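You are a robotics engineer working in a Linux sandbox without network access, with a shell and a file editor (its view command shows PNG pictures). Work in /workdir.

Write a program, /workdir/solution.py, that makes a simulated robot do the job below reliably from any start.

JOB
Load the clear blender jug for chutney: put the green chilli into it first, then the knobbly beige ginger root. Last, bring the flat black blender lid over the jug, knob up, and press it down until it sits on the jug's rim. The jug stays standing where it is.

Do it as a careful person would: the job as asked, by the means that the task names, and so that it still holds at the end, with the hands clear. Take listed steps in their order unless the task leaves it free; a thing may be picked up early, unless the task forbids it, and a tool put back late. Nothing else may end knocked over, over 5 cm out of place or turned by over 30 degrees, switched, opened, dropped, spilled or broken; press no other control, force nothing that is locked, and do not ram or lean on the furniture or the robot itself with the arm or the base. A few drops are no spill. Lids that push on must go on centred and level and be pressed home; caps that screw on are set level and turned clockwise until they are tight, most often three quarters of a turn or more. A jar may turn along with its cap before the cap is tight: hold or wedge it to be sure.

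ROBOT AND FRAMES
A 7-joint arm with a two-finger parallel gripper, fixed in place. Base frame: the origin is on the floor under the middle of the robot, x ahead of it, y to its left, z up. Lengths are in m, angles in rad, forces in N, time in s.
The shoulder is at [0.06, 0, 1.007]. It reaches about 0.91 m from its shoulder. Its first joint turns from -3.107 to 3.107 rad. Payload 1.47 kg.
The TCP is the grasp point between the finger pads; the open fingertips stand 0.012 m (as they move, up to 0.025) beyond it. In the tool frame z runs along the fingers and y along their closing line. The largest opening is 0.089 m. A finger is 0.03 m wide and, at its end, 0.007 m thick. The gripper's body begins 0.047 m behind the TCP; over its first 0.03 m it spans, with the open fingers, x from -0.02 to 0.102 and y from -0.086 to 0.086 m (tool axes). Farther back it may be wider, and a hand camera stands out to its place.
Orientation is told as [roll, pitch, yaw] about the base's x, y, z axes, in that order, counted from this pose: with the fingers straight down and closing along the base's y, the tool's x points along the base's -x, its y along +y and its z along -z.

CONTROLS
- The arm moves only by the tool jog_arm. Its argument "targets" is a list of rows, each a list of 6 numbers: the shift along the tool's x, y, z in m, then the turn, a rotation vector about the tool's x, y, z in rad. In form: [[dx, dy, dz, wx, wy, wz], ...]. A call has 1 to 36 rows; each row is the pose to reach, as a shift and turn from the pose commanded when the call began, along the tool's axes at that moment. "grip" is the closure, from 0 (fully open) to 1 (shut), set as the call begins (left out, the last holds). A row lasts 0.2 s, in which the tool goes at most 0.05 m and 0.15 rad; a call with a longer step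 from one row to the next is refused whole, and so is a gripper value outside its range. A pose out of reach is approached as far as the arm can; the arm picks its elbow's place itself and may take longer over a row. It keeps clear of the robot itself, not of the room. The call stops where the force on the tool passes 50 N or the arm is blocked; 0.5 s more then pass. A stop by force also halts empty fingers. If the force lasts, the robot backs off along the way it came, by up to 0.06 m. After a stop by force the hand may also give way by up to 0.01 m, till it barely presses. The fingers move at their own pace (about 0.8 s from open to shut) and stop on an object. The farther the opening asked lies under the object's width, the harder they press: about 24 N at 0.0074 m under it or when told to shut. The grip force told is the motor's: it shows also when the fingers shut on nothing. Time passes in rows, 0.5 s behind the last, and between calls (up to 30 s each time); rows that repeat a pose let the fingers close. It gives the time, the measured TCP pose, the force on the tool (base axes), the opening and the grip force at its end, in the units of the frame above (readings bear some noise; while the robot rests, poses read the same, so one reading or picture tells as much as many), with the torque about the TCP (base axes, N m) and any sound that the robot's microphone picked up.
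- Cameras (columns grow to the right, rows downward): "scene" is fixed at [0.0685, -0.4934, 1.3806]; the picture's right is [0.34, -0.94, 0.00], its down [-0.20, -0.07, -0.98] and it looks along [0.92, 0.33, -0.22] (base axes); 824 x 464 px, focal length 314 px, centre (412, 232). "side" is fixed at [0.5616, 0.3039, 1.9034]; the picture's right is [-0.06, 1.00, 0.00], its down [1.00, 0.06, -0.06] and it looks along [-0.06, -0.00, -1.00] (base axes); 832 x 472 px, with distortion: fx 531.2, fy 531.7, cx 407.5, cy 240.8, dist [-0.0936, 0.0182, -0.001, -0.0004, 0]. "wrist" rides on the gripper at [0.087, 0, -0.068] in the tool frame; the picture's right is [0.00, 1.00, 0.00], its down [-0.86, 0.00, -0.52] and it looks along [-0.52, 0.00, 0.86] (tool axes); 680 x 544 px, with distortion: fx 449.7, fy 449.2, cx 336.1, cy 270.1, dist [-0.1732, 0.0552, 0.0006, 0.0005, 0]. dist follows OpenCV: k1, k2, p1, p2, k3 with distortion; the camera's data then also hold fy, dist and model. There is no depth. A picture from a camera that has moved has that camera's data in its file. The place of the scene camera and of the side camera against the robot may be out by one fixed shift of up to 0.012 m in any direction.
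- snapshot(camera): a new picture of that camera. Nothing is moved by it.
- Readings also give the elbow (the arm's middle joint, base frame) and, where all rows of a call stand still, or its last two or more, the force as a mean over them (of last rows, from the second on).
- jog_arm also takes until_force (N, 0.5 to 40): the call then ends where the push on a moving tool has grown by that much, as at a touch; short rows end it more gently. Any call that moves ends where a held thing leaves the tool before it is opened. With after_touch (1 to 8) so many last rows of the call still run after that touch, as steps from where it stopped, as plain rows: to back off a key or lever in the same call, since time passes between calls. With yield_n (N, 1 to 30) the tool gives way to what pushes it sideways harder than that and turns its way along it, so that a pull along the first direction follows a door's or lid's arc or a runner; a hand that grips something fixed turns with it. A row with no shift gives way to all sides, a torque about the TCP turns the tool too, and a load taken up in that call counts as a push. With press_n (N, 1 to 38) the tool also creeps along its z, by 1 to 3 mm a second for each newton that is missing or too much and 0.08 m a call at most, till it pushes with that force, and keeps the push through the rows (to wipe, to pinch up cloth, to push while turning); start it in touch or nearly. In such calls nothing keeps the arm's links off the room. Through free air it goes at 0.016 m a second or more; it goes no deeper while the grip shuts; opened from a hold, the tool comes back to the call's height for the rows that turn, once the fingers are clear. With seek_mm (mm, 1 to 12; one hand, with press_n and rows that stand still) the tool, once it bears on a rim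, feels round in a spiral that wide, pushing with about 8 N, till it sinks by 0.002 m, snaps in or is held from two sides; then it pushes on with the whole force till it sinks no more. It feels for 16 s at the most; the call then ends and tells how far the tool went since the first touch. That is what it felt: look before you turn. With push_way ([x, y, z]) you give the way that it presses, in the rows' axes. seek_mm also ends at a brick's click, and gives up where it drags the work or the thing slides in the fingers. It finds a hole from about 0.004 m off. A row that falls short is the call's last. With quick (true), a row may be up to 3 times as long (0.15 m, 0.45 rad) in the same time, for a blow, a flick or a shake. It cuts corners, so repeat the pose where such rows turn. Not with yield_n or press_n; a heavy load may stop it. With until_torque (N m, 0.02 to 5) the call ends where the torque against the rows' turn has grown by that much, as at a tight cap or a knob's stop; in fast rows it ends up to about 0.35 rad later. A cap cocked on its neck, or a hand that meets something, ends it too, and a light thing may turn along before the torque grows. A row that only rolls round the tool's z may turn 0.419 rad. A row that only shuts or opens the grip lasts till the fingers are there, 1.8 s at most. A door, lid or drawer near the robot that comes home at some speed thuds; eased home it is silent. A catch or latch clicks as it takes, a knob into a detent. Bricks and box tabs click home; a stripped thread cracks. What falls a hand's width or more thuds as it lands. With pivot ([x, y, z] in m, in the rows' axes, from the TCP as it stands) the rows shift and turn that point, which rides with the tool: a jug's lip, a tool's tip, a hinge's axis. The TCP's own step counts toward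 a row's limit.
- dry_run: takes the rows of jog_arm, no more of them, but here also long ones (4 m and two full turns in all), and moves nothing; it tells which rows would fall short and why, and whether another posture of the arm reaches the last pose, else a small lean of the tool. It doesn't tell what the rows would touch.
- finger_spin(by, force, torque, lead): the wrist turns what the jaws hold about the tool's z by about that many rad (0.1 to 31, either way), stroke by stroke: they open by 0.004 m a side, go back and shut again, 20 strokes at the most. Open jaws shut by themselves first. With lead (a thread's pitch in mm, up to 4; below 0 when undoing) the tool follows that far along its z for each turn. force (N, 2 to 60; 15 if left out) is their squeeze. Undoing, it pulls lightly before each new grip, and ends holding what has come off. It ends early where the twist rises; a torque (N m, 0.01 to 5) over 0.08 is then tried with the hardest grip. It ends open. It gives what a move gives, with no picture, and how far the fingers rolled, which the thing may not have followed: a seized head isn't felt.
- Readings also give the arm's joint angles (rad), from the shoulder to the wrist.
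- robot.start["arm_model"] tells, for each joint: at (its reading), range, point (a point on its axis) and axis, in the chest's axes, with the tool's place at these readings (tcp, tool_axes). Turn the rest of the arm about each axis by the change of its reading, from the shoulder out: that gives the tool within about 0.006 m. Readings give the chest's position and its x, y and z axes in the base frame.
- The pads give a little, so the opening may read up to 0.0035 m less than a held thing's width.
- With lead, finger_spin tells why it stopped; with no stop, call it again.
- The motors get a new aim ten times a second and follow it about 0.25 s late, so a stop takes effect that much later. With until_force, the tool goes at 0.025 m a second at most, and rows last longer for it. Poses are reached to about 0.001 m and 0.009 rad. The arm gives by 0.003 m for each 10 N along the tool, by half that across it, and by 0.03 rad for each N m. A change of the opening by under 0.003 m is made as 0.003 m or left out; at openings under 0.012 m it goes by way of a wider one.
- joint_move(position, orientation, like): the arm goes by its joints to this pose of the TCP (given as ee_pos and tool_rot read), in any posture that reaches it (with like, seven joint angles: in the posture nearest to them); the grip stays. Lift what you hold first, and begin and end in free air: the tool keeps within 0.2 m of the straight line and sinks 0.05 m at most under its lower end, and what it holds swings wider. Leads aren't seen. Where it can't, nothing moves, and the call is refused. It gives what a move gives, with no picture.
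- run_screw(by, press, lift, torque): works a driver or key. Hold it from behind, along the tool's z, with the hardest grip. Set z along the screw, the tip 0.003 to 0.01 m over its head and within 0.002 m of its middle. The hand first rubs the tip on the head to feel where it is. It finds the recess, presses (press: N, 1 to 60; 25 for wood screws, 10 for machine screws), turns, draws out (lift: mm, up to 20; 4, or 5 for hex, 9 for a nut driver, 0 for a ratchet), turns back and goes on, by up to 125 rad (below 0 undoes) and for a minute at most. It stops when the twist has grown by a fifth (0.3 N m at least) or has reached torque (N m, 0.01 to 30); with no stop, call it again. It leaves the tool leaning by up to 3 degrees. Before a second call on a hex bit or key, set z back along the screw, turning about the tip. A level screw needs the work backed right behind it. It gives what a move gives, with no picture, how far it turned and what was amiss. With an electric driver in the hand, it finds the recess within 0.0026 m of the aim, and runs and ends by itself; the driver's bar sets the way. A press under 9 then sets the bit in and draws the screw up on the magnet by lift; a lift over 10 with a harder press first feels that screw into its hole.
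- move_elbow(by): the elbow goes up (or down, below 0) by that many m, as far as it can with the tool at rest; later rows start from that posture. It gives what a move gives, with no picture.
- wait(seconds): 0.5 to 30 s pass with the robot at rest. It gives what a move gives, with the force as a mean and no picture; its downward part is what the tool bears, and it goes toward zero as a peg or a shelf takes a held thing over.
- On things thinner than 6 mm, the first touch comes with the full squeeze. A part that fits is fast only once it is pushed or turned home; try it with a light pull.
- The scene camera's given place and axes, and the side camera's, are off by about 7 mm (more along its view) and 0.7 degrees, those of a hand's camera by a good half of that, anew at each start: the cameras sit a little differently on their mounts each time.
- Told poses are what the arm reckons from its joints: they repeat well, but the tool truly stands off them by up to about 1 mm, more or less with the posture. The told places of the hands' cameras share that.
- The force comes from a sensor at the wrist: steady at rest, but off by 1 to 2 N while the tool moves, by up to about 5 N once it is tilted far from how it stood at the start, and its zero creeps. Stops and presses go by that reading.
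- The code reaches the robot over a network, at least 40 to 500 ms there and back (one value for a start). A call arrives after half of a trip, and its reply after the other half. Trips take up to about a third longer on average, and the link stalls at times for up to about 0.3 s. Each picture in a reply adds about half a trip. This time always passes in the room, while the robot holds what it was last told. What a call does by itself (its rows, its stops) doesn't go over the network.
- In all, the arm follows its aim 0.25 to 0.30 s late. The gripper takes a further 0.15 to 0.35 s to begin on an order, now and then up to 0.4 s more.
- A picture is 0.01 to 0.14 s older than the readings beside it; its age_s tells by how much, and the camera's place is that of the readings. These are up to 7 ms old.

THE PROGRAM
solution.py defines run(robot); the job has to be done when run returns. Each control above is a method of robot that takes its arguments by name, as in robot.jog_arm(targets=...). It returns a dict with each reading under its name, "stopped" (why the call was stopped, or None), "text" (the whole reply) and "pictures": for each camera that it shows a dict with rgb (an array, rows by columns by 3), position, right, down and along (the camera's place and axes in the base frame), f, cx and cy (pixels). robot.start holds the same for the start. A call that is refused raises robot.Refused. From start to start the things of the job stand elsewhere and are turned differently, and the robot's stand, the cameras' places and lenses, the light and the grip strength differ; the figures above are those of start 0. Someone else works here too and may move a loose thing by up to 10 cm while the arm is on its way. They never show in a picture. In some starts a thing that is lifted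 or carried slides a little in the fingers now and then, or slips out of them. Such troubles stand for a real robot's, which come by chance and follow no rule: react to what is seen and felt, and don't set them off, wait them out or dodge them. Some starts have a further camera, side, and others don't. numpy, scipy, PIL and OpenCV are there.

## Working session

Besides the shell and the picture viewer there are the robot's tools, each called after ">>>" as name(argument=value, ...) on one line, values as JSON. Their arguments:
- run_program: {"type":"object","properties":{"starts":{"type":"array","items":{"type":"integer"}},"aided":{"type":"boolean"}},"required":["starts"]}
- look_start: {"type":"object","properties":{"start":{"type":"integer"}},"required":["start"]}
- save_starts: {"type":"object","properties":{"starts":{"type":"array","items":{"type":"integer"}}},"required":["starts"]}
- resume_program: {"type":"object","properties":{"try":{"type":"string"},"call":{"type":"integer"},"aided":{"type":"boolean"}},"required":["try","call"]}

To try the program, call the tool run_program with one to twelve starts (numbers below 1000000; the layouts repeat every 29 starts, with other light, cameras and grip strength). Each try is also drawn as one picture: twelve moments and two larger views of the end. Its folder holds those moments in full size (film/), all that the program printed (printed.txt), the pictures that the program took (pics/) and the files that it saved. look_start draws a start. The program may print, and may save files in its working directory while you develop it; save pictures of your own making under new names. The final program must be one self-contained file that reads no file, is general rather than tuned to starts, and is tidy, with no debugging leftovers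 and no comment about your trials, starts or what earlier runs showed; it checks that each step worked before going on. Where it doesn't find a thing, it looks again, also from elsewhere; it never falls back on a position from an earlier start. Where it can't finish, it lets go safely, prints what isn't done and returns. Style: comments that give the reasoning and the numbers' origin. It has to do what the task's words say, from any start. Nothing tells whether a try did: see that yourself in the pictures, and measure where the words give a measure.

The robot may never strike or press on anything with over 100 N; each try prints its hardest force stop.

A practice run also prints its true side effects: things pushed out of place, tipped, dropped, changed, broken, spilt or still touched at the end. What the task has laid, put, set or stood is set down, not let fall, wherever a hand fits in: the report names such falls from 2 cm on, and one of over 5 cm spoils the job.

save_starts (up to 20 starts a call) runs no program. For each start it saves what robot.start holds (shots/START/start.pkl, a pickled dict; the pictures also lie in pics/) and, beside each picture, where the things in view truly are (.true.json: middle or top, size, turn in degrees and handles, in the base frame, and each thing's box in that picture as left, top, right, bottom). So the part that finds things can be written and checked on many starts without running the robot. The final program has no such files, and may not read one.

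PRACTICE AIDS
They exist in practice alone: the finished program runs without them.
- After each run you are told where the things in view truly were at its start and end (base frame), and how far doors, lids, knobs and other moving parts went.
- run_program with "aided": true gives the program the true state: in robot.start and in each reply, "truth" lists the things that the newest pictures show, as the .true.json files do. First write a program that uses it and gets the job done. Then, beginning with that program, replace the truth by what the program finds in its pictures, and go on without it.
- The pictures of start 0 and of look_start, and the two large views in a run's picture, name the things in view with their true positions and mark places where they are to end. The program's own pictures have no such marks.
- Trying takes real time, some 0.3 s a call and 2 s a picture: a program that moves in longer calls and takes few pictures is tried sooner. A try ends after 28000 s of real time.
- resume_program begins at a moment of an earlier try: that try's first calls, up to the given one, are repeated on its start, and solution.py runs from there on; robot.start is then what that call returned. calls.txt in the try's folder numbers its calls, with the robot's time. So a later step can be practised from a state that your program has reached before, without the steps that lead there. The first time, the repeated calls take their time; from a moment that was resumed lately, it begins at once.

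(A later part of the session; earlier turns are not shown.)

```bash
cd /workdir && sed -n 1370,1802p solution.py
```

```text
        self.check_hold()

    def push_clear(self, food, push):
        """Bring the shut fingers down behind the food and push it, till they meet anything heavy."""
        arm = self.arm
        arm.feel(push.pose)
        if arm.pose[2] < push.pose[2] + 0.0025:
            arm.feel(moved(push.pose, push.shift), step=0.004)
            self.places[food.name] = food.middle + 0.8 * np.r_[(arm.pose - push.pose)[:2], 0]
            arm.follow([moved(arm.pose, 0.3 * (push.pose - arm.pose)[:3] + 0.003 * UP)])
        arm.follow([backed(arm.pose)])

    def straddle(self, food, grasp):
        """Bring the open fingers down on both sides of the food."""
        arm = self.arm
        if grasp.in_way > 0.001:
            # Narrow fingers go down to just over the food and spread, which nudges the utensil aside.
            arm.set_gap(grasp.width - 0.006)
            arm.feel(moved(grasp.pose, UP * (FOODS[food.name]["thick"] + 0.003)))
            arm.set_gap(grasp.gap + 2 * (grasp.in_way + 0.012))
            arm.set_gap(grasp.gap)
        arm.feel(grasp.pose)
        if arm.pose[2] > grasp.pose[2] + 0.0025 or coverage(self.snap(), food, self.grey) < 0.6:
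            arm.follow([backed(grasp.pose)])
            raise Setback("the fingers didn't come down on both sides of the " + food.name)

    def close_on(self, food, grasp, low):
        """Shut the fingers on the food, and open them again unless the hold is fit to carry it."""
        arm = self.arm
        # A makeshift grip is a light one, as a hard one might shoot the food at the jug.
        if FOODS[food.name]["tender"] or grasp.makeshift:
            arm.pinch(grasp.width - 0.003)
        else:
            arm.set_gap(0)
        # The pads give by up to 3.5 mm; a much narrower gap means that the food has swung round.
        if grasp.makeshift or not (arm.holds() and -0.012 < arm.gap - grasp.width < 0.008):
            self.draw_clear(food, grasp, low)
            arm.set_gap(grasp.gap)
            arm.follow([backed(arm.pose)])
            raise Setback("the %s has to be taken anew, by a better hold" % food.name)

    def draw_clear(self, food, grasp, low):
        """Draw what lies between the fingers 0.05 m toward the open, if it doesn't lie there already.
        The best way is along the closing line, as even a loose food is pushed along that."""
        arm, across = self.arm, compass(self.arm.pose[5] + np.pi / 2)
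        # Fingers that have shut to less than the planned width have come down on the worktop.
        rise = UP * (0.002 + max(tip_reach(arm.gap) - tip_reach(grasp.width), 0))
        for _, shift in sorted(self.slides(food, low, [0.05]), key=lambda s: s[0] - abs(s[1] @ across) / 0.05):
            poses = np.array([moved(arm.pose, rise + share * shift) for share in (0.5, 1)])
            if np.isfinite(self.strain([poses, backed(poses)], grasp.gap)).all():
                arm.nudge(rise)
                arm.feel(poses[-1], step=0.005)
                return

    def plan_drops(self, name, gap):
        """Poses for letting the food go, and heights to come from, with their costs.  The knuckles are
        wider than the jug, so only the fingertips go in: as deep as leaves them 7 mm of room when open."""
        bearing, options = self.arm.bearing(self.jug), []
        taken_lean, slope = self.taken_at[0][4], FOODS[name]["slope"]
        for turn, more, sign in itertools.product(np.linspace(-2.8, 2.8, 9), (0, 0.15, 0.3, 0.6, 0.9), (1, -1)):
            # Beyond these leans the camera or the wrist would be lowest.
            lean = np.clip(taken_lean + sign * (slope + more), -0.35, 1.2)
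            if abs(lean - taken_lean) < 0.9 * slope:
                continue
            pose = np.r_[0, 0, 0, 0, lean, bearing + turn]
            load = self.load[:, :3] @ axes_of(pose).T
            middle = np.array(cv2.minEnclosingCircle((load[:, :2] * 1000).astype(np.float32))[0]) / 1000
            pose[:3] = self.jug + np.r_[-middle, JUG_HEIGHT + 0.015 - (load[:, 2] - self.load[:, 3]).min()]
            hover = self.lifted(pose)[2] - 0.02
            poses = np.array([moved(pose, UP * (z - pose[2])) for z in np.arange(hover, pose[2] - 0.12, -0.003)])
            reach, bend = self.arm.spare_reach(poses), self.arm.wrist_bend(poses)
            depth = np.argmin(np.r_[(self.room(poses, gap, hollow=True) > 0.007) & (reach > 0.006), False])
            if depth:
                # The cost is the food's height, plus a few mm for poses that strain the arm, and up
                # to 0.1 m for those that straighten the wrist, as the fingers have no room to sway here.
                height = poses[depth - 1, 2] + load[:, 2].mean()
                cost = (height + 0.008 * abs(turn) + 0.03 * max(lean - 0.9, 0) + 0.03 * max(more - 0.3, 0)
                        + max(0.02 - reach[:depth].min(), 0) + 0.2 * max(BEND - bend[:depth].min(), 0))
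                options.append((cost, (poses[depth - 1], hover)))
        return options

    def drop_food(self, name):
        """Carry the held food to the jug, lower it in and let it go."""
        arm = self.arm
        for _ in range(3):
            gap = min(arm.gap + 0.016, FULL_GAP)        # 8 mm a side frees a knob or a bend
            options = self.plan_drops(name, gap)
            hovers = {id(pose): hover for _, (pose, hover) in options}

            def above(pose):
                return moved(pose, UP * (hovers[id(pose)] - pose[2]))

            pose, _ = self.choose(options, above)
            self.go(above(pose))
            arm.settle(above(pose))
            if self.check_jug(self.snap()):
                break
        else:
            raise Setback("the jug doesn't stay in one place")
        blocked = arm.feel(pose, step=0.004)
        self.check_hold()
        middle = arm.pose[:3] + axes_of(arm.pose) @ self.load[:, :3].mean(0)
        if blocked and middle[2] > self.top + JUG_HEIGHT:
            arm.follow([above(pose)])
            raise Setback("the %s caught on the jug's rim" % name)
        arm.set_gap(gap)
        self.load = None
        arm.follow([above(pose)])
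        arm.set_gap(FULL_GAP)                   # here, a food that hung in the fingers still falls in

    def in_jug(self, name):
        """Whether the food lies in the jug."""
        views = [self.look_at(self.jug, height=0.44)]
        if not self.check_jug(views[0]):
            views = [self.look_at(self.jug, height=0.44)]
        foot, match, _ = ring_refine(views, JUG_RINGS, self.jug)
        self.jug = foot if match > 0.4 else self.jug
        grid = plan_grid(self.jug, 0.15, 0.002)
        out = np.linalg.norm(grid - self.jug[:2], axis=-1)

        def share(height, where):
            """How much of the food's area all views show on this level."""
            points = at_height(grid, self.top + height)
            shown = [view.read(food_mask(view, name, self.grey), view.project(points)) for view in views]
            return (np.all(shown, axis=0) & where).sum() * 0.002 ** 2 / FOODS[name]["area"]

        # Down the axis, on the level of the jug's floor, neither reflections in the wall nor food
        # lying outside against the foot show within 0.04 m of the middle.
        if share(0.055, out < 0.04) > 0.15:
            return True
        # It may stand against the wall: then three views meet on it inside, and not on the worktop.
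        views = self.look_round(self.jug)
        inside = max(share(height, out < np.interp(height, *JUG_WALL)) for height in np.arange(0.04, 0.18, 0.01))
        return inside > max(share(FOODS[name]["thick"] / 2, out > JUG_WALL[1][0]), 0.08)

    def put_in(self, name):
        """Take the food to the jug until a picture shows it inside."""
        tried, carried = [], False
        for _ in range(ATTEMPTS):
            try:
                if carried and self.near_jug(name) and self.in_jug(name):
                    self.places.pop(name, None)
                    print("the %s is in the jug" % name)
                    return
                carried = False
                self.take_food(name, tried)
                carried = True
                self.drop_food(name)
            except Setback as setback:
                print(setback)
                self.let_go()
        raise GiveUp("the %s couldn't be put into the jug" % name)

    # ---- The lid --------------------------------------------------------------------------------

    def locate_lid(self):
        """The foot and the normal of the lid on the worktop."""
        place = self.places.pop("lid", None)
        for _ in range(5):
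            place = self.search("lid") if place is None else place
            view = self.look_at(place)
            if not self.check_jug(view):
                continue
            near, place = place, find_lid([view], np.r_[place[:2], self.top], 0.2)
            if place is None or np.linalg.norm((place - near)[:2]) > 0.05:
                continue
            # The plug's ring matches by about 0.6 where it shows, and by less than 0 where not.
            if ring_match([view], LID_PLUG_RING, place)[0][0] > 0.3:
                self.turn_lid_over(view, ring_refine([view], LID_PLUG_RING, np.r_[place[:2], self.top])[0])
                raise Setback("the lid lay upside down and had to be turned over")
            normal = UP
            # A lid that lies high, or matches worse than a level one, may lean on a utensil.
            if place[2] > self.top + 0.001 or ring_refine([view], LID_RINGS, place)[1] < 0.6:
                foot, tilted, _ = fit_lid([view, *self.look_round(place)], place, UP, 0.015, 0.2)
                if foot[2] > self.top + 0.002:
                    place, normal = foot, tilted
            self.places["lid"] = place
            self.low_things.append(lid_outline(place))
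            self.map_round(place, [view])
            return place, normal
        raise GiveUp("the lid doesn't show from above")

    def edge_holds(self, foot, gap, low):
        """Ways to get at the edge of a lid with one finger over the other: (cost, the camera's side,
        poses).  The poses bring a finger under the edge, raise it, lift the lid off and let it hang."""
        # It hangs where upright fingers reach so high, and far enough from the jug to clear its handle.
        spot = foot - max(self.arm.distance(foot) - 0.6, 0) * compass(self.arm.bearing(foot))
        spot += max(0.2 - np.linalg.norm((spot - self.jug)[:2]), 0) * compass(direction(self.jug, spot))
        for turn, side in itertools.product(np.linspace(-1.3, 1.3, 14), (1, -1)):
            way = self.arm.bearing(foot) + turn
            ahead = compass(way)
            # At a slope of 0.7 the lower knuckle clears the worktop, and the tip gets 0.01 m under the edge.
            under = sideways(foot - (LID_RADIUS - 0.014) * ahead + 0.007 * UP, way, 0.7, side, gap)
            # Standing on its far side, the lid lies square to the pads when both slope alike.  The
            # finger shoves it 0.018 m along while it rises, so that the edge can't slide off the tip.
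            far = foot + (LID_RADIUS + 0.018) * ahead
            tip = far + (2 * LID_RADIUS - 0.01) * (np.sin(0.5) * UP - np.cos(0.5) * ahead)
            raised = sideways(tip, way, 0.5, side, LID_FLANGE)
            hanging = np.r_[spot + (2 * LID_RADIUS + UTENSIL + 0.015) * UP, 0, 0, under[5]]
            poses = [under, raised, moved(raised, spot - foot + (UTENSIL + 0.01) * UP), hanging]
            # Tilted and shoved, its middle ends 0.035 m ahead; the jug's handle begins 0.07 m up.
            in_way = (max(LID_RADIUS - self.from_jug(foot + 0.035 * ahead + 0.07 * UP), 0)
                      + self.intrusion(under, gap, low, 0.005)[0])
            # With the camera toward the robot, the last joint comes near its limit.
            cost = (0.5 * abs(turn) + 3 * max(side * turn, 0) + in_way / 0.003
                    + self.strain(steps([backed(under, 0.06), *poses], 0.03, 0.25)[:, None], gap)[0]
                    + 2 * sum((abs(pose[3:] - under[3:]) < 0.3).all() for pose in self.turnovers))
            if np.isfinite(cost):
                yield cost, side, poses

    def plan_turnover(self, view, foot, gaps):
        """The poses that take an upturned lid, and those that lay it down with the fingers swapped."""
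        around = copy.copy(view)
        around.hide(lid_outline(foot + LID_SHOULDER * UP))
        low = low_clutter(view, foot, ~around.free, self.grey, self.top)
        takes, lays = (self.edge_holds(foot, gap, cKDTree(low[inset(self.edge, low) > 0])) for gap in gaps)
        pairs = [(a[0] + b[0], a[2], b[2][::-1]) for a, b in itertools.product(takes, lays) if a[1] != b[1]]
        self.places["lid"] = foot               # those poses touch it; the way to them must not
        for _, take, lay in sorted(pairs, key=lambda pair: pair[0])[:25]:
            way = self.route(self.arm.pose, backed(take[0]))
            if way is not None and self.arm.can_follow([*way, *take, *lay]):
                return take, lay
        raise GiveUp("the lid lies upside down where the hand can't turn it over")

    def turn_lid_over(self, view, foot):
        """Take a lid that lies on its knob by the edge, turn it in the air and lay it down again."""
        # Each try in vain shoves the lid a little, so there are only a few.
        if len(self.turnovers) >= 5:
            raise GiveUp("the lid still lies upside down")
        # The upper finger first has to pass over the plug; later it only has to let the edge swing.
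        arm, wide, loose = self.arm, 0.06, 0.03
        self.low_things.append(lid_outline(foot))
        self.map_round(foot, [view])
        arm.set_gap(wide)
        take, lay = self.plan_turnover(view, foot, (wide, loose))
        self.turnovers.append(take[0])
        self.go(backed(take[0]))
        arm.settle(backed(take[0]))
        if not (arm.feel(take[0]) or arm.feel(take[1])):
            arm.set_gap(0)
        if not arm.holds():
            arm.set_gap(wide)
            arm.follow([backed(arm.pose)])
            raise Setback("the fingers didn't close on the upturned lid's edge")
        del self.places["lid"]
        # Its edge lies between the pads, 0.01 m deep.
        self.hold_lid(np.array([0, -0.011, tip_reach(0) + LID_RADIUS - 0.01]), np.array([0.0, 1.0, 0.0]))
        self.taken_at = take[1], take[2], wide
        arm.follow([*take[2:], *lay[:2]])
        self.check_hold()
        self.taken_at = lay[2], lay[1], wide
        arm.feel(lay[2])
        # With its far side on the worktop, the lid rides down on the lower finger.
        arm.set_gap(loose)
        self.load, self.places["lid"] = None, foot
        arm.feel(lay[3], step=0.005)
        arm.follow([backed(arm.pose)])

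    def knob_pose(self, foot, normal, lean, heading):
        """The pose whose pads pinch the knob's middle, their lower corners skimming the lid."""
        pose = np.r_[foot, 0, lean, heading]
        pad = np.array([-min(0.025 * lean, 0.007), 0, tip_reach(KNOB)])
        rise = LID_SHOULDER + SKIM + (0.015 + pad[0]) * np.sin(lean)
        return tipped(moved(pose, UP * rise - axes_of(pose) @ pad), foot, normal)

    def take_lid(self, foot, normal):
        """Pick the lid up by its knob."""
        arm, gap, options = self.arm, KNOB + 0.018, []
        over_jug = self.jug + UP * (JUG_HEIGHT + 0.04)

        def above(pose):
            return moved(pose, 0.05 * normal)

        # The lid is carried level, so the lean it is taken with has to reach over the jug as well.
        for lean, turn in itertools.product((0.1, 0.2, 0.3, 0.4, 0.5), np.linspace(-1.2, 1.2, 7)):
            pose = self.knob_pose(foot, normal, lean, arm.bearing(foot) + turn)
            poses = np.array([pose, above(pose), self.knob_pose(over_jug, UP, lean, arm.bearing(self.jug))])
            room, reach = self.room(poses[:2], gap, lid=False).min(), arm.spare_reach(poses).min()
            if room > 0.004 and reach > 0.006:
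                # As with the foods: upright is best, and the last 0.03 m of room or reach cost extra.
                cost = 3 * lean + 0.3 * abs(turn) + max(0.025 - room, 0) / 0.006 + max(0.03 - reach, 0) / 0.02
                options.append((cost + self.intrusion(pose, gap, self.tall, 0.01)[0] / 0.005, (pose,)))
        pose, = self.choose(options, above)
        arm.set_gap(gap)
        self.go(above(pose))
        seen, match, _ = ring_refine([self.snap()], LID_RINGS, foot, normal)
        if match < 0.35:
            raise Setback("the lid isn't where it was")
        pose = moved(pose, seen - foot)
        arm.follow([moved(pose, 0.018 * normal)])
        arm.settle(moved(pose, 0.018 * normal))
        arm.feel(pose, step=0.002)
        if arm.misses(pose, 0.003):
            arm.follow([above(pose)])
            raise Setback("the fingers didn't come down beside the lid's knob")
        arm.set_gap(0)
        self.taken_at = arm.pose, above(pose), gap
        # The pads give by up to 3.5 mm.
        if abs(arm.gap - KNOB) > 0.007:
            arm.set_gap(gap)
            arm.follow([above(pose)])
            raise Setback("the fingers didn't close on the lid's knob")
        del self.places["lid"]
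        self.hold_lid((seen - arm.pose[:3]) @ axes_of(arm.pose), normal @ axes_of(arm.pose))
        self.see_held_lid()
        arm.follow([moved(arm.pose, 0.05 * UP)])
        self.check_hold()

    def shift_lid(self, point):
        """Set the lid down 0.04 m aside, away from a point but well on the worktop."""
        foot, normal = self.locate_lid()
        for turn in (0, 0.5, -0.5, 1, -1, 1.5, -1.5):
            shift = 0.04 * compass(direction(point, foot) + turn)
            if inset(self.edge, foot + shift) > 0.06 and self.from_jug(foot + shift) > LID_RADIUS + 0.02:
                self.take_lid(foot, normal)
                pose, above, gap = self.taken_at
                self.taken_at = moved(pose, shift), moved(above, shift), gap
                self.let_go()
                return

    def hold_lid(self, foot, normal):
        """Note how the lid sits in the hand, and fill it with two rings of spheres."""
        self.lid_in_hand, self.load_name = (foot, normal), "lid"
        edge = circles(foot[None], normal[None], LID_RADIUS - 0.011, 0.011, 36)[0]
        self.load = np.c_[np.vstack([edge, (edge + foot + 0.011 * normal) / 2]), np.full(72, 0.012)]

    def see_held_lid(self):
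        """Measure how the lid sits in the fingers now."""
        view, tool, (foot, normal) = self.snap(hide_load=False), axes_of(self.arm.pose), self.lid_in_hand
        foot, normal, match = fit_lid([view], self.arm.pose[:3] + tool @ foot, tool @ normal, 0.008, 0.12)
        if match < 0.35:
            raise Setback("the lid doesn't show in the fingers as it should")
        # The tilt is only seen to 0.03 rad; a smaller change is none.
        tilted = np.linalg.norm(normal @ tool - self.lid_in_hand[1]) > 0.045
        self.hold_lid((foot - self.arm.pose[:3]) @ tool, normal @ tool if tilted else self.lid_in_hand[1])

    def lid_pose(self, foot):
        """The pose that holds the lid level with its foot at this place."""
        held, normal = self.lid_in_hand
        # The worktop's normal in the tool frame is (sin lean, sin roll cos lean, -cos roll cos lean).
        pose = np.r_[foot, np.arctan2(normal[1], -normal[2]), np.arcsin(normal[0]), self.arm.bearing(self.jug)]
        return moved(pose, -axes_of(pose) @ held)

    def seat_lid(self):
        """Lower the held lid onto the jug, press it home and let it go."""
        arm = self.arm
        for attempt in range(4):
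            rim = self.jug + UP * JUG_HEIGHT
            # No halt on the way: a lid that falls when it is half over the rim turns over.
            self.go(self.lid_pose(rim + 0.006 * UP))
            self.see_held_lid()
            over, home = self.lid_pose(rim + 0.006 * UP), self.lid_pose(rim - LID_PLUG * UP)
            arm.settle(over)
            touched = arm.feel(moved(home, -0.008 * UP), step=0.002)
            self.check_hold()
            # A plug that lands on the rim stops 12 mm high; half of that tells the two apart.
            if touched and arm.pose[2] < home[2] + LID_PLUG / 2:
                arm.press_down(PRESS)
                arm.set_gap(KNOB + 0.018)
                self.load, self.places["lid"] = None, rim - LID_PLUG * UP
                arm.follow([self.lifted(moved(arm.pose, 0.04 * UP))])
                return
            print("the lid's plug didn't go in")
            arm.follow([self.lid_pose(rim + 0.02 * UP)])
            # The lid hides what is right under it, so the jug is looked at from 0.11 m short of it.
            self.go(self.lid_pose(rim + 0.035 * UP - 0.11 * compass(arm.bearing(rim))))
            # One view may overlook a shift of up to 8 mm, so a second miss calls for three.
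            if self.check_jug(self.snap()) and attempt == 1:
                self.find_jug()
            self.see_held_lid()
        raise Setback("the lid doesn't go in")

    def lid_on_jug(self):
        """The lid's foot and normal if it lies on top of the jug, else None."""
        home = self.jug + UP * (JUG_HEIGHT - LID_PLUG)
        views = self.look_round(home)
        # It may be seated, lie flat on the rim, or tip toward the jug's middle with its plug half in.
        rises, tilts = np.array([(0, 0), (0.013, 0), (0.008, 0.1), (0.009, 0.2), (0.011, 0.3)]).T[..., None, None]
        shifts = np.mgrid[-16:17, -16:17, 0:1].reshape(3, -1).T * 0.004
        inward = -shifts / (np.linalg.norm(shifts, axis=1, keepdims=True) + 1e-9)
        feet = (home + shifts + rises * UP).reshape(-1, 3)
        normals = (np.cos(tilts) * UP + np.sin(tilts) * inward).reshape(-1, 3)
        total, seen = ring_match(views, LID_RINGS, feet, normals, blur=2)
        best = np.argmax(total / (seen + 0.1))
        foot, normal, match = fit_lid(views, feet[best], normals[best], 0.012, 0.1)
        # The open jug's rim passes for the lid's edge too, but 17 mm too low and without a knob.
        if match < 0.5 or foot[2] < home[2] - 0.006:
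            return None
        self.places["lid"] = foot
        return foot, normal

    def is_seated(self, foot, normal):
        """With one side of its plug on the rim, the lid lies 8 mm high and 0.1 rad askew or more."""
        return foot[2] < self.top + JUG_HEIGHT - LID_PLUG + 0.004 and tilt_of(normal) < 0.065

    def press_knob(self, foot):
        """Press a lid that lies on the jug home, with shut fingertips on the middle of its knob."""
        arm = self.arm
        pose = np.r_[foot + UP * LID_HEIGHT, 0, 0.1, arm.bearing(foot)]
        pose = moved(pose, -axes_of(pose) @ [0, 0, tip_reach(0)])
        arm.set_gap(0)
        self.go(moved(pose, 0.02 * UP))
        touched = arm.feel(moved(pose, -0.012 * UP), step=0.002)
        if touched:
            arm.press_down(PRESS)
        arm.follow([self.lifted(moved(pose, 0.04 * UP))])
        if not touched:
            raise Setback("the fingers didn't meet the lid's knob")

    def close_jug(self):
        """Put the lid on until it has been pressed home and pictures show it seated."""
        carried = pressed = False
        for _ in range(ATTEMPTS):
            try:
                lid = self.lid_on_jug() if carried and self.near_jug("lid") else None
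                seated = lid is not None and self.is_seated(*lid)
                if seated and pressed:
                    print("the lid sits on the jug's rim")
                    return
                carried, pressed = lid is not None, False
                if seated:                      # it slipped out right over the jug
                    self.press_knob(lid[0])
                else:
                    self.take_lid(*(lid or self.locate_lid()))
                    carried = True
                    self.seat_lid()
                pressed = True
            except Setback as setback:
                print(setback)
                self.let_go()
        raise GiveUp("the lid couldn't be seated on the jug")

    # ---- Mending --------------------------------------------------------------------------------
```

```bash
cd /workdir && md5sum solution.py runs/076_start186/solution.py runs/074_start158/solution.py && head -3 runs/075_start174/calls.txt | cut -c1-220 && echo ... && sed -n 18,42p runs/075_start174/calls.txt | cut -c1-200; grep -l -i "upside" runs/07[456]_start*/printed.txt | wc -l; ls runs/075_start174/pics | head -40
```

```text
df7393a92db1bb7d17f0fd27958458a3  solution.py
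df7393a92db1bb7d17f0fd27958458a3  runs/076_start186/solution.py
df7393a92db1bb7d17f0fd27958458a3  runs/074_start158/solution.py
1 1.0 s jog_arm
2 5.8 s joint_move
3 6.1 s snapshot
...
18 49.2 s jog_arm
19 51.4 s joint_move
20 51.8 s snapshot
21 54.8 s dry_run
22 56.5 s jog_arm
23 59.3 s jog_arm
24 59.7 s snapshot
25 64.1 s jog_arm
26 64.5 s snapshot
27 66.1 s jog_arm
28 67.6 s jog_arm
29 69.4 s jog_arm
30 70.9 s jog_arm
31 71.6 s dry_run
32 75.8 s jog_arm
33 77.7 s wait
34 79.3 s jog_arm
35 82.6 s jog_arm
36 84.5 s jog_arm
37 84.8 s snapshot
38 87.4 s jog_arm
39 87.7 s snapshot
40 91.5 s dry_run
41 92.5 s jog_arm
42 96.6 s jog_arm
0
000_scene.json
000_scene.png
000_side.json
000_side.png
000_wrist.json
000_wrist.png
004_wrist.json
004_wrist.png
006_wrist.json
006_wrist.png
009_wrist.json
009_wrist.png
011_wrist.json
011_wrist.png
013_wrist.json
013_wrist.png
016_wrist.json
016_wrist.png
019_wrist.json
019_wrist.png
022_wrist.json
022_wrist.png
026_wrist.json
026_wrist.png
031_wrist.json
031_wrist.png
034_wrist.json
034_wrist.png
048_wrist.json
048_wrist.png
050_wrist.json
050_wrist.png
056_wrist.json
056_wrist.png
058_wrist.json
058_wrist.png
067_wrist.json
067_wrist.png
074_wrist.json
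074_wrist.png
```

View /workdir/runs/075_start174/film.png

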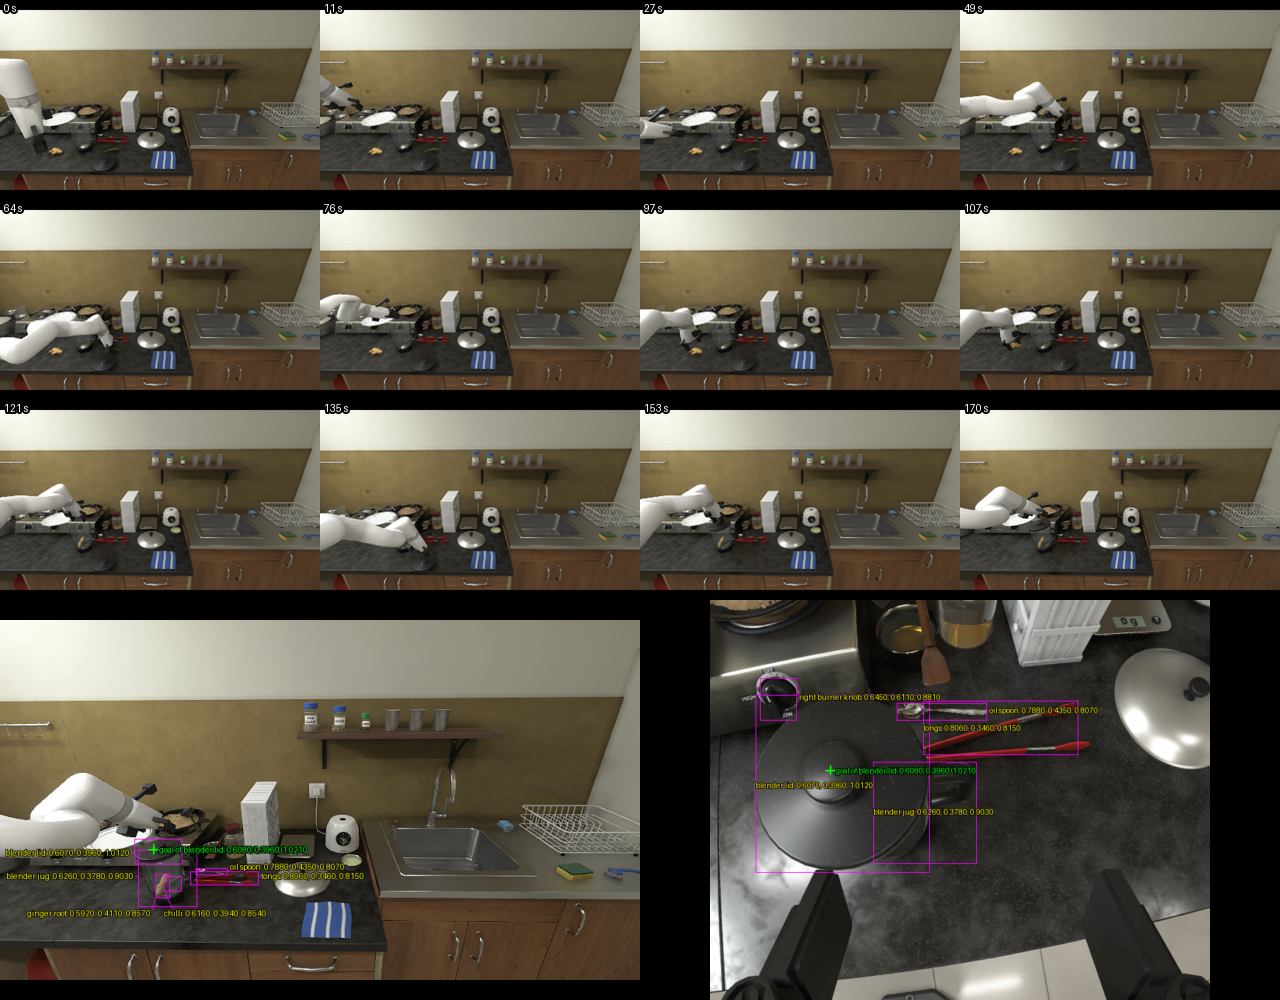

